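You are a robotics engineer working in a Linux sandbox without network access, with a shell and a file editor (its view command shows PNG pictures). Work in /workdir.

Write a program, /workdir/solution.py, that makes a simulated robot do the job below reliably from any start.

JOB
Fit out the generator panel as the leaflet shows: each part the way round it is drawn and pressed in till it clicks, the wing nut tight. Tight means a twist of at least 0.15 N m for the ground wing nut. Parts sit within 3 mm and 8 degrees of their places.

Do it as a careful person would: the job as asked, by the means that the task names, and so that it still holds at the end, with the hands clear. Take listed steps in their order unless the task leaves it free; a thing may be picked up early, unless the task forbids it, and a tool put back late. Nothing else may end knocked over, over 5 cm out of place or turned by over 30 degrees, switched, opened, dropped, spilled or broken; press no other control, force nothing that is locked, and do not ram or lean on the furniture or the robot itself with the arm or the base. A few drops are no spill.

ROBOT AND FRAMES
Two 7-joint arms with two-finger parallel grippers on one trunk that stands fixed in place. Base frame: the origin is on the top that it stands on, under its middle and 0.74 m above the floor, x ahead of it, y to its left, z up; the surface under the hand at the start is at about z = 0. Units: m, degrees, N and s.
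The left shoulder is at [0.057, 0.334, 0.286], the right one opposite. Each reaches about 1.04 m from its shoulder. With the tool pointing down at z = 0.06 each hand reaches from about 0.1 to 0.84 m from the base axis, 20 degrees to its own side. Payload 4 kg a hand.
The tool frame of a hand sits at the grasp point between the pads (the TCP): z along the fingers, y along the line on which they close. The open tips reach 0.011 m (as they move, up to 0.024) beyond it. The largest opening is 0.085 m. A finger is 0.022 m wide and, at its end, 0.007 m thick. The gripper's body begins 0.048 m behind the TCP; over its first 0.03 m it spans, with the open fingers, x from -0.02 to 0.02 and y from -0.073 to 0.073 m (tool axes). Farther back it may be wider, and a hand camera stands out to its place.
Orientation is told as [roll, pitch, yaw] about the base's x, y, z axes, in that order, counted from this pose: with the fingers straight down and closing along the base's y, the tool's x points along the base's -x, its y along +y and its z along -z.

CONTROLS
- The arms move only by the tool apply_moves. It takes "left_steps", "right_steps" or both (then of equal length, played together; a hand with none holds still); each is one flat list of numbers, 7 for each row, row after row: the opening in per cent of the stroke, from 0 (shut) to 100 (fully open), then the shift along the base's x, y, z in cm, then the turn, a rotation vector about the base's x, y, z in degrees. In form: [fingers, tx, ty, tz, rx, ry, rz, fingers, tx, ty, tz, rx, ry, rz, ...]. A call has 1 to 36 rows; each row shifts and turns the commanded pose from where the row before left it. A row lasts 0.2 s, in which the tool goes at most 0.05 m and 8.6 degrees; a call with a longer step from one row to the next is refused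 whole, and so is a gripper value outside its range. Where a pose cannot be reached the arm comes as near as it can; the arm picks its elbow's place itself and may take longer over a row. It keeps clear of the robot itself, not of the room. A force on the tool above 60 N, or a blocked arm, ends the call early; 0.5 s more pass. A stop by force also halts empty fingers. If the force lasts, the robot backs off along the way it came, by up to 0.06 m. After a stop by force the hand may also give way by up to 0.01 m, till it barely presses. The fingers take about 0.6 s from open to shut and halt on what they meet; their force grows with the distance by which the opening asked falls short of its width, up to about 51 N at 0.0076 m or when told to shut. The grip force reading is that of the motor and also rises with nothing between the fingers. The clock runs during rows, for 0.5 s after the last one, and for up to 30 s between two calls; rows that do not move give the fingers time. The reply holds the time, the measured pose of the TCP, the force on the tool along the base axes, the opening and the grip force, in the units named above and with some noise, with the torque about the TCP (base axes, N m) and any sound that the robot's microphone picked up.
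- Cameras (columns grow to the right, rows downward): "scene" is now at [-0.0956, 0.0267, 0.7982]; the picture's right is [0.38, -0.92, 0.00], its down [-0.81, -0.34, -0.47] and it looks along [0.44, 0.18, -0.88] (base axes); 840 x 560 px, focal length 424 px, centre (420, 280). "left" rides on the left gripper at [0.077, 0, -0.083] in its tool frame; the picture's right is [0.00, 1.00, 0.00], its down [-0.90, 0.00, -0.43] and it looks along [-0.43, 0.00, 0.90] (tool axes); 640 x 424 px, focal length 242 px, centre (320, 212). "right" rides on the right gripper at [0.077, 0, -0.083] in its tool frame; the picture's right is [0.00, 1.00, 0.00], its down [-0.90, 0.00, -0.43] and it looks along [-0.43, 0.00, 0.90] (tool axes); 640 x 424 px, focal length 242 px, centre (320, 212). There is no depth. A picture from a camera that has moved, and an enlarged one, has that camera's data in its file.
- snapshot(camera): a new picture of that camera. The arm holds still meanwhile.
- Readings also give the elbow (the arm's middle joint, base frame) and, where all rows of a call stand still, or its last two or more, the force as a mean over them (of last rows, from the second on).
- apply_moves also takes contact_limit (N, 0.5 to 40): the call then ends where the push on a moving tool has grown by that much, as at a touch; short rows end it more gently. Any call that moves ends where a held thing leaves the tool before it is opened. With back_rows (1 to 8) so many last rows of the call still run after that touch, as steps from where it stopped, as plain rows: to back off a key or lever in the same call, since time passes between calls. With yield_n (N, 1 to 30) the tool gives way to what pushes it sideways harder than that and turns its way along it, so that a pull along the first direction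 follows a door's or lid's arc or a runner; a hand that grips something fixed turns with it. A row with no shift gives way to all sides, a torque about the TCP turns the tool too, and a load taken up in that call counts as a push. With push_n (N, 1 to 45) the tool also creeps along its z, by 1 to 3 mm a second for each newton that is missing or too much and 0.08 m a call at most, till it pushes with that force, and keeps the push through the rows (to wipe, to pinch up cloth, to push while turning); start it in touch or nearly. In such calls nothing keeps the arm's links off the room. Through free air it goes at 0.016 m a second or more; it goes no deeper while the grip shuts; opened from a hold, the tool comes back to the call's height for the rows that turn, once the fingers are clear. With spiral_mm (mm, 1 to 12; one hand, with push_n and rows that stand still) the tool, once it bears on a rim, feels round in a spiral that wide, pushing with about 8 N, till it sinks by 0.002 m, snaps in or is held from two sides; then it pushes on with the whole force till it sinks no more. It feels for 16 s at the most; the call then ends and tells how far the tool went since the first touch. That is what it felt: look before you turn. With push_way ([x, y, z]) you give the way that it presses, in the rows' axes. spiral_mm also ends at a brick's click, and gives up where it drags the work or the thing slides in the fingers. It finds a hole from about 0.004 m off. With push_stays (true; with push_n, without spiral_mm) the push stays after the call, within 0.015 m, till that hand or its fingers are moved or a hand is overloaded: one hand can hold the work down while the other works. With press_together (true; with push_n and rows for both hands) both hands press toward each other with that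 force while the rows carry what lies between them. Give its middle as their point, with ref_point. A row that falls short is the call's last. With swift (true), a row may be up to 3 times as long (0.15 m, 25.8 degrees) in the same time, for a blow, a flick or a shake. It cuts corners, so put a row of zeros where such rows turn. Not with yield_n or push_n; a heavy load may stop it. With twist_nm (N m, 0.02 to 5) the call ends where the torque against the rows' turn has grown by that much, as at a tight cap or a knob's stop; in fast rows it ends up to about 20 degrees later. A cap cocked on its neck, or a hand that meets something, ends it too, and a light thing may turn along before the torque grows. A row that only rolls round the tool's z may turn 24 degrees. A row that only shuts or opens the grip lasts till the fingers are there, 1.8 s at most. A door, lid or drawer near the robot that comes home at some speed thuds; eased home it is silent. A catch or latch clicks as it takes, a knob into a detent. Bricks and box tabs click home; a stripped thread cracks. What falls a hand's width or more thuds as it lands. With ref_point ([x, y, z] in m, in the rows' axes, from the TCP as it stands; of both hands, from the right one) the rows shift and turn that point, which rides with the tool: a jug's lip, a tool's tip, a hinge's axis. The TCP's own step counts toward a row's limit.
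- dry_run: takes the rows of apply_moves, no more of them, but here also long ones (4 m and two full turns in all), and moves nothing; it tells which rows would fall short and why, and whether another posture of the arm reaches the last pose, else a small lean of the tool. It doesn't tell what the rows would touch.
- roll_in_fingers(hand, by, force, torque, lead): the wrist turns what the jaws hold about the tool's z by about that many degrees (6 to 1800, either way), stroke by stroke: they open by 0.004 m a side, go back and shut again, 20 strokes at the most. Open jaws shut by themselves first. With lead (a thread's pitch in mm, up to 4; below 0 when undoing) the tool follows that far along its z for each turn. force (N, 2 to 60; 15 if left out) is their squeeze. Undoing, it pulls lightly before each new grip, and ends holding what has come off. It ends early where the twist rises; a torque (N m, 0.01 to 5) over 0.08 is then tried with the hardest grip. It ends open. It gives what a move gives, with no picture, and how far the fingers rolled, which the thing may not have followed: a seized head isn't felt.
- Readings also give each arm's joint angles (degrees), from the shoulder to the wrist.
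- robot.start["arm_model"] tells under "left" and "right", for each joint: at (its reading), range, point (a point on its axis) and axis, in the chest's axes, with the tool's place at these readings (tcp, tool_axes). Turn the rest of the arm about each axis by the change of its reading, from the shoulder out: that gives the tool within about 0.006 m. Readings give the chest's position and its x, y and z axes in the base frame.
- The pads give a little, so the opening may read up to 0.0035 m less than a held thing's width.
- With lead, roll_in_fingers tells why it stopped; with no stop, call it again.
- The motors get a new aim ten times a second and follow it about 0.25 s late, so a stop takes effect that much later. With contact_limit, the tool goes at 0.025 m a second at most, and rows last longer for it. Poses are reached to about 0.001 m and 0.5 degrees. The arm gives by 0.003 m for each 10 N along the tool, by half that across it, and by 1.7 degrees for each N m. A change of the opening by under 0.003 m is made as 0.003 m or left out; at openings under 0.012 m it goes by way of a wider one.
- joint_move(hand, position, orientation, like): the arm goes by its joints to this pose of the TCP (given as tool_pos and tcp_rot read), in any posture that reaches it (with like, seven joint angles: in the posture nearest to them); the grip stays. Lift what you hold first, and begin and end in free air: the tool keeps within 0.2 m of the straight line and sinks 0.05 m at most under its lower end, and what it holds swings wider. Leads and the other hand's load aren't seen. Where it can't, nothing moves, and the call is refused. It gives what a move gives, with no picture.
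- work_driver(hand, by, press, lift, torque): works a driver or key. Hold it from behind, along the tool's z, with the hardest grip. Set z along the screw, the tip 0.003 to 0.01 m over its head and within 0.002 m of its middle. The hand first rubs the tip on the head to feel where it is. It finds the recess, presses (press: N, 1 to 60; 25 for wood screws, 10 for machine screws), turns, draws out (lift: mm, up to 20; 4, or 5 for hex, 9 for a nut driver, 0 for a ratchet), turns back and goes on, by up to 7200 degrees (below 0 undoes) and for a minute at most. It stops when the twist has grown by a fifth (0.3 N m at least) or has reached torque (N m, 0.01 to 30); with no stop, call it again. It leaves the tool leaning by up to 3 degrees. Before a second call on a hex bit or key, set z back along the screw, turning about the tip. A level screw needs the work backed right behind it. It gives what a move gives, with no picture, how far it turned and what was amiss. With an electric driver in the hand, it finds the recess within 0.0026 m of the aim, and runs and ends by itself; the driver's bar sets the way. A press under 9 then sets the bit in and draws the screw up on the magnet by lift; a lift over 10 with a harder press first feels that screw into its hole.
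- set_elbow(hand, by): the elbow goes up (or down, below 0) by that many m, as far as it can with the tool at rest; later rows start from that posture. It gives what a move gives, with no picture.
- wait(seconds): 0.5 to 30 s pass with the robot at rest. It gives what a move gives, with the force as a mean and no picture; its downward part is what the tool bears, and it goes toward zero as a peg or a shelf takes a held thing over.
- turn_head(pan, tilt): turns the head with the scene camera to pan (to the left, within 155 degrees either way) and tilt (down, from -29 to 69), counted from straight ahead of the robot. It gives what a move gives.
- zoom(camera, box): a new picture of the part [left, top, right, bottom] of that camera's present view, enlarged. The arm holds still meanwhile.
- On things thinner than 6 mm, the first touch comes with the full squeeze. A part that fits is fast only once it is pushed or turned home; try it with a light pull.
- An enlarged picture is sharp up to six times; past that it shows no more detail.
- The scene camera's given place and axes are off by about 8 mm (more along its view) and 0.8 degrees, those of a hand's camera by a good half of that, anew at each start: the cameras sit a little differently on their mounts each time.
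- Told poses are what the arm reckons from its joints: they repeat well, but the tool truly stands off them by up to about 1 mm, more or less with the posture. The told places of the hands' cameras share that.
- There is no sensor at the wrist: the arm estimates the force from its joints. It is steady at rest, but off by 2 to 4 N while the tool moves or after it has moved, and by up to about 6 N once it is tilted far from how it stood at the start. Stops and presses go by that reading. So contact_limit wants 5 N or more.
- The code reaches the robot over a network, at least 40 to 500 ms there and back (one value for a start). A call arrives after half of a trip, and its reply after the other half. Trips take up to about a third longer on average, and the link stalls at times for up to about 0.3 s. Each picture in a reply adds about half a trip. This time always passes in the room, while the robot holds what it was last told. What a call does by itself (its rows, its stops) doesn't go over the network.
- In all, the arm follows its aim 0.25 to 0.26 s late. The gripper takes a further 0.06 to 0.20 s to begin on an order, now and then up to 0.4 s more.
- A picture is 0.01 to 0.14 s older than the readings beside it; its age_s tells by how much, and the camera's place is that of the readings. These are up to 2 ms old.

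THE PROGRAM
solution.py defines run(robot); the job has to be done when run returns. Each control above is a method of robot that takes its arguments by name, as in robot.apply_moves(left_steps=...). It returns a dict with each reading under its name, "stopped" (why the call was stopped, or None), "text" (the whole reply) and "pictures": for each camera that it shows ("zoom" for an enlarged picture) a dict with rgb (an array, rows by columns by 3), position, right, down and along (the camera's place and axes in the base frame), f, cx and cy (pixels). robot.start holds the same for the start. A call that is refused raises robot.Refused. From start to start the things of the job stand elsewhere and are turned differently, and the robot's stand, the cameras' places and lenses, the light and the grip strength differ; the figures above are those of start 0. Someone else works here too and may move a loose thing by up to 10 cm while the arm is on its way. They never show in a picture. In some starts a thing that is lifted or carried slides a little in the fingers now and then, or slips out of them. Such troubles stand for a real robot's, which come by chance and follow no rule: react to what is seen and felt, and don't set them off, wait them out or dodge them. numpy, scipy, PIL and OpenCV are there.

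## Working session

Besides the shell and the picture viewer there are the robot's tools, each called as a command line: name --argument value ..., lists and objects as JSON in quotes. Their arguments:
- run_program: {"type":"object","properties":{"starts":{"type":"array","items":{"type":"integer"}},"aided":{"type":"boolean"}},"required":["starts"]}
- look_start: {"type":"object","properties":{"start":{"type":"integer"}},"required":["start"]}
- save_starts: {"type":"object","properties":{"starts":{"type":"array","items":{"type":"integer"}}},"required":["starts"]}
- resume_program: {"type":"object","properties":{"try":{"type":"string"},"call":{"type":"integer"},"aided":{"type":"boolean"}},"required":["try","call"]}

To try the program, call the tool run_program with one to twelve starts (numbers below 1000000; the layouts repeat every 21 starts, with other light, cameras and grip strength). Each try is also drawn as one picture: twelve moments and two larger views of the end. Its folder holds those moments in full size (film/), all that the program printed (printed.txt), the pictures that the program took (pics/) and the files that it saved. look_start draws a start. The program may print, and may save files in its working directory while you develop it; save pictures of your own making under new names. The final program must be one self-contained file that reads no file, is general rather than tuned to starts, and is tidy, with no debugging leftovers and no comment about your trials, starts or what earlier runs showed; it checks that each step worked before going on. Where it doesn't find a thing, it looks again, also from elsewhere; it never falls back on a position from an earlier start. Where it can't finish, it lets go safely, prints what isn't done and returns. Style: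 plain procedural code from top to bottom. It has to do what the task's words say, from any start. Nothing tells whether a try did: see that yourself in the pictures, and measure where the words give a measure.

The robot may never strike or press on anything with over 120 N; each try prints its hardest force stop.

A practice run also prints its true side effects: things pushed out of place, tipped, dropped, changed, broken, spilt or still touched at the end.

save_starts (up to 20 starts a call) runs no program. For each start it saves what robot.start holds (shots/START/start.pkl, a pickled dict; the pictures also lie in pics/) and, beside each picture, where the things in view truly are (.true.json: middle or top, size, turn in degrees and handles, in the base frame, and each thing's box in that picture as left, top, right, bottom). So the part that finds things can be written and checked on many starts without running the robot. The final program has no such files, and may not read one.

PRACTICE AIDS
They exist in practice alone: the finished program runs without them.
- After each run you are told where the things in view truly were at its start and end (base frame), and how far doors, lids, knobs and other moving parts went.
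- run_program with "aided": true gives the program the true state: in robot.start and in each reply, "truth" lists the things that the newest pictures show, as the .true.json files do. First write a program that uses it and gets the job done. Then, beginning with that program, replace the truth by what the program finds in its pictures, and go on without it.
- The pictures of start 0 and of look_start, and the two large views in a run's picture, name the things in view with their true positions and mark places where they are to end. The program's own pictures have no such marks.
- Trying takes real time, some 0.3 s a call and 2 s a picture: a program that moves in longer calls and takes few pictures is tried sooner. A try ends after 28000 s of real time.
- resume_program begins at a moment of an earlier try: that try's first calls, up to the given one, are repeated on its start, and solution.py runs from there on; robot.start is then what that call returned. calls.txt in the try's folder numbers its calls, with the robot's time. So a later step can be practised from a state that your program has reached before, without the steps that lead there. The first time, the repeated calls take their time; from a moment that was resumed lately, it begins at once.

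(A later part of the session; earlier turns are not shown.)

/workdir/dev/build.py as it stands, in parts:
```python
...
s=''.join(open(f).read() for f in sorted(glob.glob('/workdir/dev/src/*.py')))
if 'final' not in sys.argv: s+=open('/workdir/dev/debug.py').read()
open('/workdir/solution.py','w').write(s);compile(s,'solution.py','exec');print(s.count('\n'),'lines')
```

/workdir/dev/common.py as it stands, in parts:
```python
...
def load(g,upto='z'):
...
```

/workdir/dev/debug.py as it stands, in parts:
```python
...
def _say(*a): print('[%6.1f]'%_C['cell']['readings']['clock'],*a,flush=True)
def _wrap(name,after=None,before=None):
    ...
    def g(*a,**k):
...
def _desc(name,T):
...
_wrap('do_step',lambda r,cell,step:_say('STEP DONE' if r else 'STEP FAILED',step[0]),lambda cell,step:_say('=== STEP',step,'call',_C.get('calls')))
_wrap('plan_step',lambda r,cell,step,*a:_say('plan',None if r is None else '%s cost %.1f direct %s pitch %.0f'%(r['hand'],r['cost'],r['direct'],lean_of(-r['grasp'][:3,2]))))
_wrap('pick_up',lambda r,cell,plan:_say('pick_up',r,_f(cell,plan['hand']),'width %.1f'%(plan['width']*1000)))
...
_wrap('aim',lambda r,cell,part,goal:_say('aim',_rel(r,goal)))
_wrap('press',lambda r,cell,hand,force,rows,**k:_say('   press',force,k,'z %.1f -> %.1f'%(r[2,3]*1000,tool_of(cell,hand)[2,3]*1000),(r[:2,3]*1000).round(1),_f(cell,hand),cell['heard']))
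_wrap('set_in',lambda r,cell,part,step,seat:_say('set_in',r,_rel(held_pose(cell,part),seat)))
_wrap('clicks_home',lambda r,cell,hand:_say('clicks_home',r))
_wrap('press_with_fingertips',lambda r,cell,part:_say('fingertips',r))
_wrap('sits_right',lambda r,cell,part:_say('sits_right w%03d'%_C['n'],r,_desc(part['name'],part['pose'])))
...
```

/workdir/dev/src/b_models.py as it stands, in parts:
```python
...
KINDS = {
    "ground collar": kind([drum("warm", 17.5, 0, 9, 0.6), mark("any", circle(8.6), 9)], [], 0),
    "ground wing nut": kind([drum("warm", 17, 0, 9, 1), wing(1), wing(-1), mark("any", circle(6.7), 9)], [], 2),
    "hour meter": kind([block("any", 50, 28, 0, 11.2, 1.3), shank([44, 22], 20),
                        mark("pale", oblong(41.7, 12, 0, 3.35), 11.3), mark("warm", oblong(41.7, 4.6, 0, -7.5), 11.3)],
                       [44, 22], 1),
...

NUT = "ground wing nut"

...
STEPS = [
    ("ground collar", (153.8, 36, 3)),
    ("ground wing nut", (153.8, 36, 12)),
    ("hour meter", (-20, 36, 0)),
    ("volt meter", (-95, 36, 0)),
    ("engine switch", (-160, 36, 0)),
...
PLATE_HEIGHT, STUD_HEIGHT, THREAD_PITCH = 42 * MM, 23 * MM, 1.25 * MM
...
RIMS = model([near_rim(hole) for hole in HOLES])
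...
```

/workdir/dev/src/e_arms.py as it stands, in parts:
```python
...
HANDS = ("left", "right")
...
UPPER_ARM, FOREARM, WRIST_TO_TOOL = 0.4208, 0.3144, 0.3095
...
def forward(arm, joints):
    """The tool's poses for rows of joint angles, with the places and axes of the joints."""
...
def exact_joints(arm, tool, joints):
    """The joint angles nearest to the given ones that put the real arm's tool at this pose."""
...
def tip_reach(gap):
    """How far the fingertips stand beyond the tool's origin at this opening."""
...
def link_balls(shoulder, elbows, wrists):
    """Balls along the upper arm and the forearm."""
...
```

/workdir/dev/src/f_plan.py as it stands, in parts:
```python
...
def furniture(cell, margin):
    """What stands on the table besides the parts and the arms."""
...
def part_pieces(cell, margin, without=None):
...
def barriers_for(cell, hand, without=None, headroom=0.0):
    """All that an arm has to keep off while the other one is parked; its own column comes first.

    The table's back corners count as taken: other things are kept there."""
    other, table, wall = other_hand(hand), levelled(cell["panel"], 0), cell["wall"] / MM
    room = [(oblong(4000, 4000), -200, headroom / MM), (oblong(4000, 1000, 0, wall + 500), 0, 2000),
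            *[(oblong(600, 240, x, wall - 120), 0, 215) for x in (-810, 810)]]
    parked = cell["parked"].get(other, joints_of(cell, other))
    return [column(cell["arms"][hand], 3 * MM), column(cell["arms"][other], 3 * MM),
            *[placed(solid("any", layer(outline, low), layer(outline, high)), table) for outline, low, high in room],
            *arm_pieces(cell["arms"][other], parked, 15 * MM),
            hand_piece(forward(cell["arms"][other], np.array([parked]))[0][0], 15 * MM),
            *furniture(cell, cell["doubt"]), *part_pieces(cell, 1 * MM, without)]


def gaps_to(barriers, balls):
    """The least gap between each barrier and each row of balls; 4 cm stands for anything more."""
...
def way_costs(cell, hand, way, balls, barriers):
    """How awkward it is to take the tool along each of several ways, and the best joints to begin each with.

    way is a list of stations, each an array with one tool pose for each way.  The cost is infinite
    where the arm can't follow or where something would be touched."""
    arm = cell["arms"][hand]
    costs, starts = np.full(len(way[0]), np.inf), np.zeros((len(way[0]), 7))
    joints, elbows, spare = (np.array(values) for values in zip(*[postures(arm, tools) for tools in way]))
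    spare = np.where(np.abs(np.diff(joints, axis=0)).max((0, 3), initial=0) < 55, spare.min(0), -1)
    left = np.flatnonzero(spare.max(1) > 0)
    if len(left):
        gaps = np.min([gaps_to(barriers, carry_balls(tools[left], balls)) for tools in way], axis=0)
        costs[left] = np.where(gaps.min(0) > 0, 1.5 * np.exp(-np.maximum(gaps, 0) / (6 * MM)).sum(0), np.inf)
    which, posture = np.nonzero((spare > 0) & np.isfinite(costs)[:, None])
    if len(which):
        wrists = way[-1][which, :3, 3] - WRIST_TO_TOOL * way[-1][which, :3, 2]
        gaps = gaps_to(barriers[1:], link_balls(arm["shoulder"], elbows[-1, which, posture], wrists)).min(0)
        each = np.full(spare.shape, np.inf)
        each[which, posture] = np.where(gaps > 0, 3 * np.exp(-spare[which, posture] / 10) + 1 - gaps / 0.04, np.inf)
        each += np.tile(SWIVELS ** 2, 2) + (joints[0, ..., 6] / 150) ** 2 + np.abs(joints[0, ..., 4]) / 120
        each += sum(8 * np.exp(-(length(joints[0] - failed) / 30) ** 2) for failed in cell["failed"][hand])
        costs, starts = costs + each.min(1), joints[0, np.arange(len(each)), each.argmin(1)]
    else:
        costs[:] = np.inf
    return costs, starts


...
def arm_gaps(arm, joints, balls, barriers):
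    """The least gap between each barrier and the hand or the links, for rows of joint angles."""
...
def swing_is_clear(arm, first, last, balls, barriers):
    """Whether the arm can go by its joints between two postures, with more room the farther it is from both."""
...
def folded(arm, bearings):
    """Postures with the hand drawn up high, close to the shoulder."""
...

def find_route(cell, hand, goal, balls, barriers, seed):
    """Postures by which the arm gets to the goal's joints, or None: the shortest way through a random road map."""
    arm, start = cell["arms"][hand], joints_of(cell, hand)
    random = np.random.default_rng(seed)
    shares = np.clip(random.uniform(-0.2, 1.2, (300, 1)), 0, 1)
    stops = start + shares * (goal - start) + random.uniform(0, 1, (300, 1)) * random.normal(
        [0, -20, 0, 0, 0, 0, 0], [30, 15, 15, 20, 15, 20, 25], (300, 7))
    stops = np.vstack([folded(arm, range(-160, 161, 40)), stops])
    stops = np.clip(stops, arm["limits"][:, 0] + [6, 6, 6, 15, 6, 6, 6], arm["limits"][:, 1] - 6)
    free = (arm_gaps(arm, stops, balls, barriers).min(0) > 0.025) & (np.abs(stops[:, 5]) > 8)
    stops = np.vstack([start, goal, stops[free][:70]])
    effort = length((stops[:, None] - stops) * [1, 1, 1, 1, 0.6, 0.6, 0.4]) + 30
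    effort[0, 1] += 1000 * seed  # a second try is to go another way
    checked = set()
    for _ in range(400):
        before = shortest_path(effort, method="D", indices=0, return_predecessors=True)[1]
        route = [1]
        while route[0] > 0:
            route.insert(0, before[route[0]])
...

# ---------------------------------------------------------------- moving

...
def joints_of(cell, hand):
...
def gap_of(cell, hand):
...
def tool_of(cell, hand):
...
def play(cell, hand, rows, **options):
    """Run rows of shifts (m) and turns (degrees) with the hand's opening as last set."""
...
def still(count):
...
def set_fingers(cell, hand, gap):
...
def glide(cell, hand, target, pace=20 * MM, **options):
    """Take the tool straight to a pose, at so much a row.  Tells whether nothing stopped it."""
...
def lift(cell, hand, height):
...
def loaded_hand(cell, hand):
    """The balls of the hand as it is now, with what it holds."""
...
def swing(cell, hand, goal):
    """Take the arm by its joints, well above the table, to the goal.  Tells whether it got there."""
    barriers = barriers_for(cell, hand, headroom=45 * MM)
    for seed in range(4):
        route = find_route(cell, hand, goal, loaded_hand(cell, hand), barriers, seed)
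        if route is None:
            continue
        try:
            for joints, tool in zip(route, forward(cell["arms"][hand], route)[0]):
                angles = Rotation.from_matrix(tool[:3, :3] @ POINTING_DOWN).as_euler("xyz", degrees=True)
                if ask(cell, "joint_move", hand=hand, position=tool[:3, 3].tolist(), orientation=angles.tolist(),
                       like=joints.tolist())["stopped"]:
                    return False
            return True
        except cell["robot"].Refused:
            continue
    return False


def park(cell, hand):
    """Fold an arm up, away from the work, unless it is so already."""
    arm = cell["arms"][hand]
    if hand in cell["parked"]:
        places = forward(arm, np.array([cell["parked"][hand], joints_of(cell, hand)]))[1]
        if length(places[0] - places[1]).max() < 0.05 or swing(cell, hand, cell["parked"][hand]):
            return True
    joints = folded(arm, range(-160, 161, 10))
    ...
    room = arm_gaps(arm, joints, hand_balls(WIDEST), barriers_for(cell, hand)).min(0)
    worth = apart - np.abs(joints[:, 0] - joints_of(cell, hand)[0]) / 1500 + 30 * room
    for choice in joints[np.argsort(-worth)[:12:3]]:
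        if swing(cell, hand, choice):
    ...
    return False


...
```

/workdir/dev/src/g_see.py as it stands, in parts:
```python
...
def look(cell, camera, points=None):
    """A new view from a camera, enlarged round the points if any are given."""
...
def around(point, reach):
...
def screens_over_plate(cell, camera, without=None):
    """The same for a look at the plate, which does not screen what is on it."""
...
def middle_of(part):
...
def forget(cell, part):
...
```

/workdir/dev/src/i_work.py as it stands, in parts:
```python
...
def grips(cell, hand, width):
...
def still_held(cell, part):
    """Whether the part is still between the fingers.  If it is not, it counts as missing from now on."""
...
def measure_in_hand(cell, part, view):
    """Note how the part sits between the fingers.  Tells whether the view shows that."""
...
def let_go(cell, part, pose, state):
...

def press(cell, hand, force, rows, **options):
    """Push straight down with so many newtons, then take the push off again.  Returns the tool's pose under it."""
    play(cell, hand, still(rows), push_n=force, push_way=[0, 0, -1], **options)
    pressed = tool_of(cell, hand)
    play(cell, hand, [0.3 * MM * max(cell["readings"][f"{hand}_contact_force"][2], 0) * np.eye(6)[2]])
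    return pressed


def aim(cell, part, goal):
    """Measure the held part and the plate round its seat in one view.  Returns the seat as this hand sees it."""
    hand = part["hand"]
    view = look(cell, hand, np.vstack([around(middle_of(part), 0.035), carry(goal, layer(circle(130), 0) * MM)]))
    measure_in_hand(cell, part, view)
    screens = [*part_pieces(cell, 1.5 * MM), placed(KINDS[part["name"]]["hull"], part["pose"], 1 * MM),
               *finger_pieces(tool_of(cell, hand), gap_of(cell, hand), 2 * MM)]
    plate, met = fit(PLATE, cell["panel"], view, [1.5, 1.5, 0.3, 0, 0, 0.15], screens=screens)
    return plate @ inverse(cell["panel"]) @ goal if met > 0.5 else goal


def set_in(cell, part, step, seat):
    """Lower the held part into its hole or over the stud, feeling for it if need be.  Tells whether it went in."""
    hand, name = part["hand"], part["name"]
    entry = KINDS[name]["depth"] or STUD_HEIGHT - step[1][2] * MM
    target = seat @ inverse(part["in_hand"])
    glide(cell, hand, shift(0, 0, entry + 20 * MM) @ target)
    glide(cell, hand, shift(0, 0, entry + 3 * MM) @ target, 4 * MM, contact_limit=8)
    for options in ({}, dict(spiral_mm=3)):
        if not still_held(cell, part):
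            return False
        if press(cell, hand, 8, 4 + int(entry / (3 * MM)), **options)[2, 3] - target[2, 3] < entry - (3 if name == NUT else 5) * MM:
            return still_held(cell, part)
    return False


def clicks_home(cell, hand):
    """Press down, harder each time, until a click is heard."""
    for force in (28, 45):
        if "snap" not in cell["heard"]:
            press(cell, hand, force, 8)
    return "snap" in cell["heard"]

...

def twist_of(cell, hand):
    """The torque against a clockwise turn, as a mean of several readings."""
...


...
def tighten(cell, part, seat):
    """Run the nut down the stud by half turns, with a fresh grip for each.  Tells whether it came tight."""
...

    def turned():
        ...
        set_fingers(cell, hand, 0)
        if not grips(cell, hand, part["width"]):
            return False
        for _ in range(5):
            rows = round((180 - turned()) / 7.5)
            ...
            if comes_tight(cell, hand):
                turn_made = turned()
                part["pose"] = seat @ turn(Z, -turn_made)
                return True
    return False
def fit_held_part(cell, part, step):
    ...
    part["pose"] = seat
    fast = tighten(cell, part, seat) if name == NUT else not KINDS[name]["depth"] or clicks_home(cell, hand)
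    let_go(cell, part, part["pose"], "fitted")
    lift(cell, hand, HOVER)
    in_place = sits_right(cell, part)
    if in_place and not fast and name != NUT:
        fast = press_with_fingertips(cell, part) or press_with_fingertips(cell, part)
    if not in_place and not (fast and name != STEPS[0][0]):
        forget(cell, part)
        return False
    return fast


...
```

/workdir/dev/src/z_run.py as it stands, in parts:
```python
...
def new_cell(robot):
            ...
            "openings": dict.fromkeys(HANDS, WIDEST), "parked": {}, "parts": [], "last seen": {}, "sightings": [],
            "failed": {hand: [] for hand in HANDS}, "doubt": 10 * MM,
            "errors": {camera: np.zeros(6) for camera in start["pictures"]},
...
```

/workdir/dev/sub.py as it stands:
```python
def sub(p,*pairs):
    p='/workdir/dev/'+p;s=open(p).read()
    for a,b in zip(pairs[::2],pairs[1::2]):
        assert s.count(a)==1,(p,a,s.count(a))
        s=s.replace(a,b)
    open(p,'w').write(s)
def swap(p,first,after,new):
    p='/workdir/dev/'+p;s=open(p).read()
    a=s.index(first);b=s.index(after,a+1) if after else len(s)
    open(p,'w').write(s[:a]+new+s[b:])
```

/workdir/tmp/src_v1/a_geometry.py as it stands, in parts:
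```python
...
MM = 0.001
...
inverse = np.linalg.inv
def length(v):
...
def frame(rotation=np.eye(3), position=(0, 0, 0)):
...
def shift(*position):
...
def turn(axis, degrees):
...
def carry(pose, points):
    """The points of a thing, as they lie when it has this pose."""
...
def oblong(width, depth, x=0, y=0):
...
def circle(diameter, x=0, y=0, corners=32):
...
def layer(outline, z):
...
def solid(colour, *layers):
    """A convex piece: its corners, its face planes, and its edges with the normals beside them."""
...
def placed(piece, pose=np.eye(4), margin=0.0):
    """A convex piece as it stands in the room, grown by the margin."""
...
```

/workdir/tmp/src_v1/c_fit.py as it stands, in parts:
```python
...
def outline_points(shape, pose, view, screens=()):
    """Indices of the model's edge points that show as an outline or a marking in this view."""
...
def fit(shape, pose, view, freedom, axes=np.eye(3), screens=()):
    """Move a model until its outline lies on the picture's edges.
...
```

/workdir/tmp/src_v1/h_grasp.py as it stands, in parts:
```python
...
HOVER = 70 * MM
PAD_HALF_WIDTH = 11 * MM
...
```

```bash
cd /workdir/dev; python3 - <<'E'
from sub import *
sub('src/f_plan.py','''    The table's back corners count as taken: other things are kept there."""''','''    The table's back corners count as taken, as other things are kept there, and so does the room
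    behind the head's mast, round which no arm is to reach."""''',
'''            *furniture(cell, cell["doubt"]), *part_pieces(cell, 1 * MM, without)]''','''            placed(solid("any", *[layer(oblong(700, 20, -450), z) for z in (0, 1000)])),
            *furniture(cell, cell["doubt"]), *part_pieces(cell, 1 * MM, without)]''',
'''        wrists = way[-1][which, :3, 3] - WRIST_TO_TOOL * way[-1][which, :3, 2]
        gaps = gaps_to(barriers[1:], link_balls(arm["shoulder"], elbows[-1, which, posture], wrists)).min(0)
''','''        wrists = [tools[which, :3, 3] - WRIST_TO_TOOL * tools[which, :3, 2] for tools in way]
        links = [link_balls(arm["shoulder"], elbows[end, which, posture], wrists[end]) for end in (0, -1)]
        gaps = gaps_to(barriers[1:], np.hstack(links)).min(0)
''',
'''    stops = np.vstack([folded(arm, range(-160, 161, 40)), stops])
''','''    raised = [exact_joints(arm, shift(0, 0, rise) @ forward(arm, end[None])[0][0], end)
              for end in (start, goal) for rise in (0.06, 0.13, 0.22)]
    stops = np.vstack([raised, folded(arm, range(-160, 161, 40)), stops])
''','stops[free][:70]','stops[free][:80]',
'''    worth = apart - np.abs(joints[:, 0] - joints_of(cell, hand)[0]) / 1500 + 30 * room
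''','''    stretch = np.cumsum(room < 0.025)
    handy = stretch == stretch[np.where(room < 0.025, np.inf, length(tools[:, :3, 3] - cell["panel"][:3, 3])).argmin()]
    worth = apart - np.abs(joints[:, 0] - joints_of(cell, hand)[0]) / 1500 + 30 * room + handy
''')
E
(timeout 570 python3 t_route.py 4 5 8 9 18 0 1 2 3 6 7 > ../tmp/pa.txt 2>&1 &) ; timeout 570 python3 t_route.py 16 11 12 15 10 13 14 17 19 20 > ../tmp/pb.txt 2>&1; sleep 5; cat ../tmp/pa.txt ../tmp/pb.txt
```

```text
4 park [True, True] [0, -60]: coll=l3/0 nut=r15/12>l4/0 hour=l2/0 volt=r4/0 swit=l14/48>l2/0 ligh=r2/0 ligh=r2/0 squa=l2/0 squa=r3/0 brea=r15/48>l2/0 brea=r24/120>l9/24 roun=r2/0 port=r2/0 cap=r3/12 sim 186 cpu 22
5 park [True, True] [-140, 20]: coll=r3/0 nut=r18/24>r4/0 hour=r4/12 volt=l4/12 swit=l15/48>l3/0 ligh=l3/0 ligh=l3/0 squa=l2/0 squa=l3/0 brea=l16/48>l3/0 brea=r21/84>l9/24 roun=r2/0 port=r2/0 cap=r3/12 sim 173 cpu 23
   left start [-140.    0.    0.   80.    0.  100.    0.] [-0.18  0.53  0.45] gap 0 40.0 | goal [ 52.  49.  16. 114.  -4. -36. -13.] [ 0.59 -0.07  0.09] gap 11 7.0 other [-20.   0.  -0.  80.  -0. 100.  -0.] panel [0.29 0.2 ] -90
   left start [-140.    0.    0.   80.    0.  100.    0.] [-0.18  0.53  0.45] gap 0 40.0 | goal [ 20.  53. -31. 113. -29. -46.  37.] [ 0.59 -0.07  0.09] gap 11 7.0 other [-20.   0.  -0.  80.  -0. 100.  -0.] panel [0.29 0.2 ] -90
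8 park [True, True] [-140, -20]: coll=r3/0 nut=r3/0 hour=l3/0 volt=l3/0 swit=r22/60>l4/0 - ligh=r5/24 squa=r6/12 squa=r8/12 brea=r19/84>l9/24NOROUTE!!l10/24NOROUTE!!l10/24NOROUTE!!r10/24 brea=r17/84>r8/24 roun=r1/0 port=l4/0NOROUTE!!l4/0NOROUTE!!l4/0NOROUTE!!l4/0NOROUTE!!l4/0NOROUTE!!l5/0NOROUTE!! cap=r1/0 sim 187 cpu 57
9 park [True, True] [-60, 0]: coll=r3/0 nut=r17/24>r3/0 hour=l3/0 volt=l14/48>l2/0 swit=r9/24 ligh=r4/0 ligh=r5/24 squa=r3/0 squa=l7/24 brea=r19/84>r9/24 brea=l23/108>r8/24 roun=l3/0 port=r2/0 cap=l3/0 sim 207 cpu 25
18 park [True, True] [-160, -20]: coll=r3/0 nut=r3/0 hour=l3/12 volt=l4/0 swit=l20/60>l4/0 ligh=l6/24 ligh=l3/0 squa=l4/12 squa=l6/12 brea=r12/24 brea=r15/60>r2/0 roun=r4/0 port=r2/0 cap=r2/0 sim 158 cpu 16
0 park [True, True] [-150, -20]: coll=l20/36>r3/0 nut=r3/0 hour=l3/12 volt=l3/0 swit=l9/24 ligh=l3/0 ligh=l15/36>r2/0 squa=l6/12 squa=l6/24 brea=l12/24 brea=r19/96>r9/24 roun=r2/0 port=r2/0 cap=r3/12 sim 185 cpu 32
1 park [True, True] [0, -60]: coll=r5/0 nut=l4/0 hour=l2/0 volt=l2/0 swit=l15/60>r2/0 ligh=r2/0 ligh=r3/0 squa=r2/0 squa=l2/0 brea=l8/24 brea=r9/24 roun=l5/24 port=r15/48>r2/0 cap=l3/0 sim 162 cpu 15
2 park [True, True] [0, -60]: coll=l4/0 nut=l18/24>l3/0 hour=r2/0 volt=r3/0 swit=r17/48>l2/0 ligh=l2/0 ligh=l2/0 squa=l2/0 squa=r2/0 brea=l9/24 brea=r14/48>l2/0 roun=r2/0 port=r1/0 cap=l4/0 sim 164 cpu 15
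3 park [True, True] [-130, -30]: coll=l4/0 nut=l3/0 hour=l3/0 volt=l4/0 swit=l20/96>l10/24 ligh=r5/24 - squa=l5/12 squa=l5/12 brea=r9/24 brea=l16/48>r2/0 roun=r2/0 port=l3/0 cap=l2/0 sim 184 cpu 16
6 park [True, True] [-130, 10]: coll=r3/0 nut=l6/0 hour=r2/0 volt=l3/0 swit=r18/84>l9/24 ligh=r3/0 ligh=r2/0 squa=l3/0 squa=r5/12 brea=l11/24 brea=l17/60>r2/0 roun=r3/12 port=r4/12 cap=r3/0 sim 210 cpu 16
7 park [True, True] [-140, -20]: coll=r4/12 nut=r4/0 hour=r3/12 volt=l4/12 - ligh=r4/12 ligh=l3/0 squa=l4/12 squa=l6/24 brea=l14/60>r2/0 brea=r15/48>r2/0 roun=r3/0 port=r3/12 cap=r2/0 sim 139 cpu 20
   left start [ 12.  14.   0. 128.  -0.  38. -57.] [0.35 0.27 0.14] gap 0 40.0 | goal [ 89.  51.  31.  73. -28.  59.  25.] [ 0.22 -0.26  0.1 ] gap 9 5.0 other [ 20.   0.  -0.  80.  -0. 100.  -0.] panel [0.35 0.22] -135
   left start [ 89.  51.  31.  73. -28.  59.  25.] [ 0.22 -0.26  0.1 ] gap 9 5.0 | goal [  5.  52.   0.  64.   5.  64. -97.] [0.67 0.3  0.1 ] gap 2 22.0 other [ 20.   0.  -0.  80.  -0. 100.  -0.] panel [0.35 0.22] -135
16 park [True, True] [-140, 20]: coll=r3/0 nut=r4/0 hour=l3/0 volt=l2/0 swit=l7/24 ligh=l2/0 ligh=l4/12 squa=l3/0 squa=l5/0 brea=l16/48>l3/0 brea=l20/84>r9/24 roun=r2/0 port=r2/0 cap=r2/0 sim 161 cpu 27
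   right start [ 64.  67.  13.  37.   4. 100.  34.] [0.4  0.12 0.1 ] gap 2 27.0 | goal [ 26.  47.   0. 119.  74. -50. -17.] [0.4  0.1  0.09] gap 2 28.0 other [-130.    0.    0.   80.    0.  100.    0.] panel [0.24 0.2 ] -90
11 park [True, True] [-130, -20]: - nut=l4/0 hour=l4/0 volt=l6/24 swit=l17/84>l9/24 ligh=l3/12 ligh=l3/12 squa=l6/24 squa=r7/12 brea=r17/48>r2/0 brea=r22/108>r9/24 roun=l6/12 port=l2/0 cap=l2/0 sim 166 cpu 26
   right start [ 72.  55.  -0.  49.   0.  75. 108.] [0.26 0.29 0.14] gap 6 29.0 | goal [  90.   66.  -26.   67.   57.  103. -154.] [0.16 0.15 0.09] gap 6 11.0 other [-140.    0.    0.   80.    0.  100.    0.] panel [0.29 0.2 ] -90
   right start [  90.   66.  -26.   67.   57.  103. -154.] [0.16 0.15 0.09] gap 6 11.0 | goal [  89.   39.   38.   98.  -57.   41. -110.] [0.26 0.22 0.14] gap 0 40.0 other [-140.    0.    0.   80.    0.  100.    0.] panel [0.29 0.2 ] -90
12 park [True, True] [-140, -20]: coll=r3/0 nut=r4/0 hour=l4/0 volt=l5/0 swit=l9/24 ligh=l3/0 ligh=l2/0 squa=l5/12 squa=r3/0 brea=r13/24NOBRING!! brea=r16/60NOROUTE!!r17/60NOROUTE!!r18/60NOROUTE!!r19/60NOROUTE!!r20/60>r3/0 roun=r3/12 port=l3/0 cap=l2/0 sim 171 cpu 55
15 park [True, True] [-160, -20]: coll=r4/0 nut=r3/0 hour=l4/0 volt=l4/0 swit=l9/24 ligh=l3/12 - squa=l4/12 squa=l6/12 brea=l20/84>r10/24 brea=r31/109PUSH[-21 -77]>r20/96>r9/24 roun=r2/0 port=r3/0 cap=r2/0 sim 145 cpu 30
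   left start [ 51.  50.  16. 116.  -4. -43. -12.] [ 0.6  -0.06  0.1 ] gap 11 22.0 | goal [-150.    0.    0.   80.    0.  100.    0.] [-0.21  0.49  0.45] gap 0 40.0 other [-20.   0.  -0.  80.  -0. 100.  -0.] panel [0.29 0.25] -90
   left start [ 51.  50.  16. 116.  -4. -43. -12.] [ 0.6  -0.06  0.1 ] gap 11 22.0 | goal [-150.    0.    0.   80.    0.  100.    0.] [-0.21  0.49  0.45] gap 0 40.0 other [-20.   0.  -0.  80.  -0. 100.  -0.] panel [0.29 0.25] -90
10 park [True, True] [-150, -20]: coll=r3/0 nut=r5/0 hour=r6/12 volt=l4/0 swit=l17/84>l9/24 ligh=l3/0 ligh=l3/0 squa=l6/12 squa=l6/24 brea=l15/60>r2/0 brea=r15/60>r2/0 roun=l5/12 port=l2/0 cap=l3/0 sim 180 cpu 30
   left start [ 48.  53.  -0. 103. -27. -37.  13.] [ 0.6  -0.15  0.1 ] gap 2 36.0 | goal [-140.    0.    0.   80.    0.  100.    0.] [-0.18  0.53  0.45] gap 0 40.0 other [-20.   0.  -0.  80.  -0. 100.  -0.] panel [0.29 0.2 ] -90
   left start [ 48.  53.  -0. 103. -27. -37.  13.] [ 0.6  -0.15  0.1 ] gap 2 36.0 | goal [-140.    0.    0.   80.    0.  100.    0.] [-0.18  0.53  0.45] gap 0 40.0 other [-20.   0.  -0.  80.  -0. 100.  -0.] panel [0.29 0.2 ] -90
13 park [True, True] [-140, -20]: coll=l4/0 nut=l4/0 hour=l3/0 volt=l4/0 swit=l18/60>l4/0 ligh=l3/0 ligh=l3/0 squa=l7/24 - brea=l15/60>r2/0 brea=l16/60>r2/0 roun=r2/0 port=r6/24 cap=r3/12 sim 159 cpu 31
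14 park [True, True] [-140, -20]: coll=r3/0 nut=l5/0 hour=l4/0 volt=r5/12 swit=l9/24 ligh=l4/12 ligh=l2/0 squa=r4/12 squa=l6/12 brea=l10/24 brea=l17/84>l7/24 roun=l3/12 port=l2/0 cap=l2/0 sim 173 cpu 15
17 park [True, True] [0, -60]: coll=l4/0 nut=l16/24>l3/0 hour=l2/0 volt=r3/0 swit=l11/24 ligh=l2/0 ligh=r3/0 squa=r2/0 squa=r3/0 brea=l15/60>l2/0 brea=r20/84>r8/24 roun=r2/0 port=l3/0 cap=l5/24 sim 168 cpu 20
19 park [True, True] [-60, 0]: coll=r3/0 nut=l4/0 hour=l2/0 volt=l3/12 swit=l20/84>r11/24 ligh=l5/24 ligh=l2/0 squa=l13/36>l2/0 squa=l17/60>l3/0 brea=r10/24 brea=r16/60>r3/0 roun=l3/0 port=l3/12 cap=r2/0 sim 180 cpu 24
20 park [True, True] [0, -60]: coll=l4/0 nut=l30/30PUSH[ 25 -25]>l17/12>l3/0 hour=r2/0 volt=r3/0 swit=r16/48>l2/0 ligh=l2/0 ligh=r2/0 squa=l2/0 squa=l2/0 brea=r9/24 brea=l20/84>r9/24 roun=r2/0 port=r2/12 cap=l6/24 sim 174 cpu 10
```

```bash
cd /workdir/dev; cat > t_r2.py <<'E'
from fake import *
import fake
sys.modules['__main__'].Fake=Fake
for a in sys.argv[1:]:
    cell,hand,goal,balls,B=pickle.load(open(f'/workdir/tmp/nr_{a}.pkl','rb'))
    arm=cell['arms'][hand];st=joints_of(cell,hand);print('==',a,hand,st.round(),goal.round())
    for end in (st,goal):
        T=forward(arm,end[None])[0][0]
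        for rise in (0.06,0.13,0.22):
            q=exact_joints(arm,shift(0,0,rise)@T,end);g=arm_gaps(arm,q[None],balls,B)[:,0]
            print('   ',rise,q.round(),g.argmin(),(g.min()*1000).round(),swing_is_clear(arm,end,q,balls,B),swing_is_clear(arm,q,end,balls,B))
    t=time.time();print([ (lambda r: None if r is None else len(r))(find_route(cell,hand,goal,balls,B,s)) for s in range(6)],time.time()-t)
E
python3 t_r2.py 8_1 10_1 13_1 12_1 11_1 16_1
```

```text
== 8_1 left [-140.    0.    0.   80.    0.  100.    0.] [ 52.  49.  16. 114.  -4. -36. -13.]
    0.06 [-140.    2.    0.   66.   -0.  111.    0.] 0 40.0 True True
    0.13 [-140.    8.    1.   45.   -0.  127.    0.] 0 40.0 True True
    0.22 [-141.   45.    1.  -44.   -4.  179.   -4.] 0 40.0 True True
    0.06 [ 53.  40.  17. 114.  -3. -27. -12.] 11 7.0 True True
    0.13 [ 54.  32.  19. 111.  -3. -16. -10.] 11 21.0 True True
    0.22 [ 58.  23.  23. 105.  -3.  -1.  -8.] 0 40.0 True True
[None, None, None, None, None, 3] 3.3768272399902344
== 10_1 left [ 51.  50.  16. 116.  -4. -43. -12.] [-150.    0.    0.   80.    0.  100.    0.]
    0.06 [ 51.  41.  17. 116.  -4. -35. -11.] 11 40.0 True True
    0.13 [ 53.  32.  18. 113.  -3. -24.  -9.] 0 40.0 True True
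    0.22 [ 56.  23.  22. 107.  -4.  -8.  -6.] 0 40.0 True True
    0.06 [-150.    2.    0.   66.   -0.  111.    0.] 0 40.0 True True
    0.13 [-150.    8.    1.   45.   -0.  127.    0.] 0 40.0 True True
    0.22 [-151.   45.    1.  -44.   -4.  179.   -4.] 0 40.0 True True
[None, None, None, None, None, None] 2.7741410732269287
== 13_1 left [ 48.  53.  -0. 103. -27. -37.  13.] [-140.    0.    0.   80.    0.  100.    0.]
    0.06 [ 50.  45.   2. 103. -31. -30.  17.] 0 40.0 True True
    0.13 [ 54.  37.   8. 101. -38. -20.  23.] 0 40.0 True True
    0.22 [ 69.  31.  31.  96. -55.  -2.  36.] 0 40.0 True True
    0.06 [-140.    2.    0.   66.   -0.  111.    0.] 0 40.0 True True
    0.13 [-140.    8.    1.   45.   -0.  127.    0.] 0 40.0 True True
    0.22 [-141.   45.    1.  -44.   -4.  179.   -4.] 0 40.0 True True
[None, None, None, None, None, None] 2.673095941543579
== 12_1 right [ 72.  55.  -0.  49.   0.  75. 108.] [  90.   66.  -26.   67.   57.  103. -154.]
    0.06 [ 72.  53.   0.  43.  -0.  84. 108.] 6 29.0 True True
    0.13 [ 72.  53.   0.  29.  -0.  97. 108.] 6 29.0 True True
    0.22 [ 72.  74.   2. -31.  -2. 137. 108.] 6 35.0 True True
    0.06 [  90.   61.  -27.   67.   56.  107. -151.] 6 -1.0 True True
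    0.13 [  90.   56.  -28.   64.   56.  112. -145.] 6 -2.0 False False
    0.22 [  91.   50.  -28.   57.   58.  120. -135.] 6 -3.0 False False
[None, None, None, 5, None, None] 8.02043890953064
== 11_1 right [ 64.  67.  13.  37.   4. 100.  34.] [ 26.  47.   0. 119.  74. -50. -17.]
    0.06 [ 63.  65.  13.  32.   4. 107.  35.] 0 40.0 True True
    0.13 [ 62.  64.  14.  20.   5. 120.  38.] 0 40.0 True True
    0.22 [ 65.  51.  15.  34.   6. 119.  40.] 0 40.0 True True
    0.06 [ 26.  38.  -1. 118.  82. -48. -29.] 0 40.0 True True
    0.13 [ 25.  29.  -1. 116.  93. -47. -45.] 0 40.0 True True
    0.22 [ 24.  19.  -2. 109. 107. -50. -67.] 0 40.0 True True
[None, 3, 3, 3, 3, 3] 2.4628899097442627
== 16_1 left [ 12.  14.   0. 128.  -0.  38. -57.] [ 89.  51.  31.  73. -28.  59.  25.]
    0.06 [ 12.   7.   0. 122.  -0.  51. -57.] 0 40.0 True True
    0.13 [ 12.   1.   0. 113.  -0.  66. -57.] 0 40.0 True True
    0.22 [ 12.  -2.   0.  99.   0.  83. -57.] 0 40.0 True True
    0.06 [ 90.  47.  32.  68. -26.  67.  23.] 9 -16.0 True True
    0.13 [ 89.  44.  34.  61. -24.  77.  21.] 9 -16.0 False False
    0.22 [ 87.  42.  35.  47. -24.  92.  18.] 9 -16.0 False False
[None, None, 3, None, None, None] 3.873779296875
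```

```bash
cd /workdir/dev; python3 - <<'E'
from sub import *
swap('src/f_plan.py','def find_route','# ---------------------------------------------------------------- moving','''def road_map(arm, start, goal, known, balls, barriers, seed):
    """Free postures round the way between two others, which come first, and the effort of each likely leg."""
    random = np.random.default_rng(seed)
    shares = np.clip(random.uniform(-0.2, 1.2, (300, 1)), 0, 1)
    stops = start + shares * (goal - start) + random.uniform(0, 1, (300, 1)) * random.normal(
        [0, -20, 0, 0, 0, 0, 0], [30, 15, 15, 20, 15, 20, 25], (300, 7))
    raised = [exact_joints(arm, shift(0, 0, rise) @ forward(arm, end[None])[0][0], end)
              for end in (start, goal) for rise in (0.06, 0.13, 0.22)]
    stops = np.vstack([raised, folded(arm, range(-160, 161, 40)), stops])
    stops = np.clip(stops, arm["limits"][:, 0] + [6, 6, 6, 15, 6, 6, 6], arm["limits"][:, 1] - 6)
    free = (arm_gaps(arm, stops, balls, barriers).min(0) > 0.025) & (np.abs(stops[:, 5]) > 8)
    stops = np.vstack([start, goal, *known, stops[free][:70]])
    halfway = ((stops[:, None] + stops) / 2).reshape(-1, 7)
    places = forward(arm, stops)[0][:, :3, 3]
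    likely = length(forward(arm, halfway)[0][:, :3, 3] - ((places[:, None] + places) / 2).reshape(-1, 3)) < 0.16
    likely[likely] = arm_gaps(arm, halfway[likely], balls, barriers).min(0) > -5 * MM
    effort = length((stops[:, None] - stops) * [1, 1, 1, 1, 0.6, 0.6, 0.4]) + 30
    return stops, np.where(likely.reshape(effort.shape), effort, np.inf)


def find_route(cell, hand, goal, balls, barriers, attempt):
    """Postures by which the arm gets to the goal's joints, or None.  Each attempt goes another way."""
    arm, start = cell["arms"][hand], joints_of(cell, hand)
    if attempt == 0 and swing_is_clear(arm, start, goal, balls, barriers):
        return goal[None]
    stops, effort = road_map(arm, start, goal, cell["trail"][hand][-8:] if attempt % 2 else [], balls, barriers, attempt)
    effort[0, 1] = np.inf
    checked = set()
    for _ in range(600):
        before = shortest_path(effort, method="D", indices=0, return_predecessors=True)[1]
        route = [1]
        while route[0] > 0:
            route.insert(0, before[route[0]])
        if route[0] < 0:
            break
        for leg in zip(route, route[1:]):
            if leg not in checked and not swing_is_clear(arm, *stops[list(leg)], balls, barriers):
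                effort[leg] = effort[leg[::-1]] = np.inf
                break
            checked.add(leg)
        else:
            return stops[route[1:]]
    return None


''')
sub('src/f_plan.py','''    for seed in range(4):
        route = find_route(cell, hand, goal, loaded_hand(cell, hand), barriers, seed)''','''    for attempt in range(4):
        route = find_route(cell, hand, goal, loaded_hand(cell, hand), barriers, attempt)''',
'''                angles = Rotation.from_matrix(tool''','''                cell["trail"][hand].append(joints_of(cell, hand))
                angles = Rotation.from_matrix(tool''')
sub('src/z_run.py','''"doubt": 10 * MM,''','''"trail": {hand: [] for hand in HANDS}, "doubt": 10 * MM,''')
sub('t_r2.py',"    arm=cell","    cell['trail']={h:[] for h in HANDS};arm=cell")
E
python3 t_r2.py 8_1 10_1 13_1 12_1 11_1 16_1 | grep "^=\|^\["
```

```text
== 8_1 left [-140.    0.    0.   80.    0.  100.    0.] [ 52.  49.  16. 114.  -4. -36. -13.]
[3, 3, 3, 3, 3, 3] 1.0606980323791504
== 10_1 left [ 51.  50.  16. 116.  -4. -43. -12.] [-150.    0.    0.   80.    0.  100.    0.]
[3, 3, 3, 3, 3, 4] 1.1163980960845947
== 13_1 left [ 48.  53.  -0. 103. -27. -37.  13.] [-140.    0.    0.   80.    0.  100.    0.]
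[3, 3, 3, 3, 3, 3] 0.9733555316925049
== 12_1 right [ 72.  55.  -0.  49.   0.  75. 108.] [  90.   66.  -26.   67.   57.  103. -154.]
[None, None, None, 5, None, None] 2.712900161743164
== 11_1 right [ 64.  67.  13.  37.   4. 100.  34.] [ 26.  47.   0. 119.  74. -50. -17.]
[3, 3, 3, 3, 3, 3] 0.8023178577423096
== 16_1 left [ 12.  14.   0. 128.  -0.  38. -57.] [ 89.  51.  31.  73. -28.  59.  25.]
[None, None, None, None, None, None] 2.6737771034240723
```

```bash
cd /workdir/dev; python3 - <<'E'
from sub import *
sub('src/f_plan.py','+ 1 - gaps / 0.04, np.inf)','+ 4 * (1 - gaps / 0.04) ** 2, np.inf)')
swap('src/i_work.py','def press(cell','def twist_of','''def press(cell, hand, force, rows, **options):
    """Push straight down with so many newtons.  Returns the tool's pose under that push."""
    play(cell, hand, still(rows), push_n=force, push_way=[0, 0, -1], **options)
    return tool_of(cell, hand)


def ease_off(cell, hand):
    """Take most of the push off the tool."""
    play(cell, hand, [0.3 * MM * max(cell["readings"][f"{hand}_contact_force"][2], 0) * np.eye(6)[2]])


def aim(cell, part, goal):
    """Measure the held part and the holes round its seat in one view.  Returns the seat as this hand sees it."""
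    hand = part["hand"]
    view = look(cell, hand, np.vstack([around(middle_of(part), 0.035), carry(goal, layer(circle(130), 0) * MM)]))
    measure_in_hand(cell, part, view)
    screens = [*screens_over_plate(cell, hand), placed(KINDS[part["name"]]["hull"], part["pose"], 1 * MM)]
    plate, met = fit(RIMS, cell["panel"], view, [1, 1, 0.3, 0, 0, 0.15], screens=screens)
    shown = RIMS["span"][outline_points(RIMS, plate, view, screens)].sum()
    return plate @ inverse(cell["panel"]) @ goal if met > 0.6 and shown > 25 * MM else goal


def set_in(cell, part, step, seat):
    """Lower the held part into its hole or over the stud, feeling for it if need be.  Tells whether it went in."""
    hand, name = part["hand"], part["name"]
    entry = KINDS[name]["depth"] or STUD_HEIGHT - step[1][2] * MM
    deep_enough = {NUT: 8.5 * MM, COLLAR: 3 * MM}.get(name, entry - 5 * MM)
    target = seat @ inverse(part["in_hand"])
    glide(cell, hand, shift(0, 0, entry + 20 * MM) @ target)
    glide(cell, hand, shift(0, 0, entry + 3 * MM) @ target, 4 * MM, contact_limit=8)
    for options in ({}, dict(spiral_mm=3)):
        if not still_held(cell, part):
            return False
        height = press(cell, hand, 8, 4 + int(entry / (3 * MM)), **options)[2, 3] - target[2, 3]
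        if deep_enough < height < entry - 3 * MM:
            height = press(cell, hand, 14, 6)[2, 3] - target[2, 3]
        ease_off(cell, hand)
        if height < deep_enough:
            return still_held(cell, part)
    return False


def has_clicked(cell):
    """Whether the part in work was heard to click home, and not to pop out again."""
    return cell["heard"].count("snap") > cell["heard"].count("pop")


def press_home(cell, hand):
    """Press down, harder each time, until a click is heard."""
    for force in (20, 32, 45):
        if not has_clicked(cell):
            press(cell, hand, force, 7)
    ease_off(cell, hand)


def press_with_fingertips(cell, part, beyond):
    """Press a part that stands in its hole on the top of its flange, either side of any knob.

    If the usual push doesn't do, the hand goes on by so much beyond it."""
    hand, shape = part["hand"], KINDS[part["name"]]
    axes = tool_of(cell, hand)[:3, :3]
    gap = max(shape["knob"] @ np.abs(part["grasp"][:2, 1]) + 2.5 * MM, part["width"] - 16 * MM)
    lowest = [-PAD_HALF_WIDTH * np.clip(axes[2, 0] / 0.1, -1, 1), 0, tip_reach(gap)]
    target = frame(axes, carry(part["pose"], shape["height"] * Z) - axes @ lowest)
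    set_fingers(cell, hand, gap)
    glide(cell, hand, shift(0, 0, 25 * MM) @ target)
    glide(cell, hand, shift(0, 0, 2 * MM) @ target, 3 * MM, contact_limit=8)
    press_home(cell, hand)
    if beyond and not has_clicked(cell):
        press(cell, hand, 45, 7)
        play(cell, hand, [*[-beyond / 4 * np.eye(6)[2]] * 4, *still(2)])
    glide(cell, hand, shift(0, 0, HOVER) @ target)


def sits_right(cell, part):
    """Whether the hand's camera shows the part where it was left."""
    shape, hand = KINDS[part["name"]], part["hand"]
    view = look(cell, hand, around(middle_of(part), 0.04))
    pose, met = fit(shape, part["pose"], view, [2, 2, 1, 0.5, 0.5, 2], screens=screens_over_plate(cell, hand, part))
    return met > 0.42 and length((pose - part["pose"])[:3, 3]) < 5 * MM


''')
sub('src/b_models.py','NUT = "ground wing nut"','COLLAR, NUT = "ground collar", "ground wing nut"')
sub('src/i_work.py','''                turn_made = turned()
                part["pose"] = seat @ turn(Z, -turn_made)
''','''                part["pose"] = seat @ turn(Z, -turned())
''','''        if not grips(cell, hand, part["width"]):
            return False
        for _ in range(5):''','''        if not 10 * MM < gap_of(cell, hand) < 36 * MM:
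            return False
        for _ in range(5):''',
'''    fast = tighten(cell, part, seat) if name == NUT else not KINDS[name]["depth"] or clicks_home(cell, hand)
    let_go(cell, part, part["pose"], "fitted")
    lift(cell, hand, HOVER)
    in_place = sits_right(cell, part)
    if in_place and not fast and name != NUT:
        fast = press_with_fingertips(cell, part) or press_with_fingertips(cell, part)
    if not in_place and not (fast and name != STEPS[0][0]):
        forget(cell, part)
        return False
    return fast
''','''    clicks = KINDS[name]["depth"] > 0
    tight = name == NUT and tighten(cell, part, seat)
    if clicks:
        press_home(cell, hand)
    let_go(cell, part, part["pose"], "fitted")
    lift(cell, hand, HOVER)
    if not (sits_right(cell, part) or tight or has_clicked(cell)):
        forget(cell, part)
        return False
    for beyond in (0, 2 * MM, 3.5 * MM):
        if clicks and not has_clicked(cell):
            press_with_fingertips(cell, part, beyond)
    return tight or has_clicked(cell) or name == COLLAR
''')
sub('debug.py',"plan['hand'],r['cost'],r['direct']" if 0 else "r['direct']","'push %s'%r['push'] if 'push' in r else r['stage']['last']",
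"'z %.1f -> %.1f'%(r[2,3]*1000,tool_of(cell,hand)[2,3]*1000)","'z %.1f'%(r[2,3]*1000)",
"_wrap('clicks_home',lambda r,cell,hand:_say('clicks_home',r))\n","",
"_wrap('press_with_fingertips',lambda r,cell,part:_say('fingertips',r))","_wrap('press_with_fingertips',lambda r,cell,part,b:_say('fingertips',b,cell['heard']))\n_wrap('push_along',lambda r,cell,plan:_say('push_along',_desc(plan['part']['name'],plan['part']['pose'])))")
E
python3 build.py; sed -n '/^def tighten/,$p' src/i_work.py
```

```text
1863 lines
def tighten(cell, part, seat):
    """Run the nut down the stud by half turns, with a fresh grip for each.  Tells whether it came tight."""
    hand, start = part["hand"], shift(0, 0, THREAD_PITCH / 2) @ seat @ part["grasp"]

    def turned():
        local = inverse(start) @ tool_of(cell, hand)
        return (np.degrees(np.arctan2(local[1, 0], local[0, 0])) + 60) % 360 - 60
    for _ in range(22):
        set_fingers(cell, hand, 47 * MM)
        if turned() > 10:
            play(cell, hand, [[0, 0, 0, 0, 0, turned() / 10]] * 10)
        glide(cell, hand, start)
        set_fingers(cell, hand, 0)
        if not 10 * MM < gap_of(cell, hand) < 36 * MM:
            return False
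        for _ in range(5):
            rows = round((180 - turned()) / 7.5)
            if rows < 1 or not play(cell, hand, [[0, 0, -THREAD_PITCH / 48, 0, 0, -7.5]] * rows, twist_nm=0.27)["stopped"]:
                break
            if comes_tight(cell, hand):
                part["pose"] = seat @ turn(Z, -turned())
                return True
    return False


def fit_held_part(cell, part, step):
    """Take a held part to its seat and make it fast there.  Tells whether that worked."""
    hand, name = part["hand"], part["name"]
    goal = bring(cell, part, seat_stage(cell, step))
    cell["heard"] = ""
    for _ in range(3):
        if goal is None or not still_held(cell, part):
            return False
        seat = aim(cell, part, goal)
        if set_in(cell, part, step, seat):
            break
        glide(cell, hand, shift(0, 0, HOVER) @ goal @ part["grasp"])
    else:
        return False
    part["pose"] = seat
    clicks = KINDS[name]["depth"] > 0
    tight = name == NUT and tighten(cell, part, seat)
    if clicks:
        press_home(cell, hand)
    let_go(cell, part, part["pose"], "fitted")
    lift(cell, hand, HOVER)
    if not (sits_right(cell, part) or tight or has_clicked(cell)):
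        forget(cell, part)
        return False
    for beyond in (0, 2 * MM, 3.5 * MM):
        if clicks and not has_clicked(cell):
            press_with_fingertips(cell, part, beyond)
    return tight or has_clicked(cell) or name == COLLAR


def do_step(cell, step):
    """Fit one part, with several tries.  Tells whether it is fitted."""
    cell["failed"] = {hand: [] for hand in HANDS}
    for _ in range(6):
        part = fetch(cell, step)
        if part is None:
            return False
        if fit_held_part(cell, part, step):
            return True
        if part["state"] == "fitted":
            return False
        if part["state"] == "held":
            put_aside(cell, part, step)
    return False
```

```bash
cd /workdir; ls -la --time-style=full-iso runs/014_start0/w001.pkl runs/014_start0/w112.pkl runs/014_start1/w001.pkl runs/014_start1/w1*.pkl runs/014_start*/printed.txt | cut -c25- | sed -n '1,4p;$p'; grep END runs/014_start*/printed.txt | cut -c1-400; du -sh runs/014_start0; df -h /workdir | tail -1
```

```text
  31451 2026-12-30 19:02:13.553654969 +0000 runs/014_start0/printed.txt
 397679 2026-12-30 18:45:22.185981533 +0000 runs/014_start0/w001.pkl
 335548 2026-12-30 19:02:10.136468275 +0000 runs/014_start0/w112.pkl
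  31537 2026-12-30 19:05:50.312503627 +0000 runs/014_start1/printed.txt
 299349 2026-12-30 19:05:48.010814551 +0000 runs/014_start1/w104.pkl
runs/014_start0/printed.txt:[1031.2] END real 1022 {'fit': 18, 'sight_plate': 2, 'find_work': 2, 'way_costs': 11, 'find_route': 2, 'ask': 2, 'swing': 3, 'look': 2, 'recognise': 33, 'forget': 0, 'search': 31, 'plan_step': 14, 'pick_up': 0, 'bring': 1, 'measure_in_hand': 1, 'set_down': 1, 'aim': 2, 'press': 0, 'set_in': 0, 'sits_right': 1, 'do_step': 39, 'twist_of': 0, 'tighten': 0, 'clicks_home': 0
runs/014_start1/printed.txt:[1278.5] END real 1237 {'fit': 17, 'sight_plate': 1, 'find_work': 2, 'way_costs': 10, 'find_route': 3, 'ask': 2, 'swing': 3, 'look': 1, 'recognise': 32, 'search': 24, 'plan_step': 13, 'forget': 0, 'pick_up': 0, 'bring': 2, 'measure_in_hand': 1, 'aim': 2, 'press': 0, 'set_in': 0, 'sits_right': 1, 'do_step': 40, 'twist_of': 0, 'tighten': 0, 'clicks_home': 0, 'set_down': 1
95M	runs/014_start0
/dev/vda        252G  2.5G   79G   4% /
```

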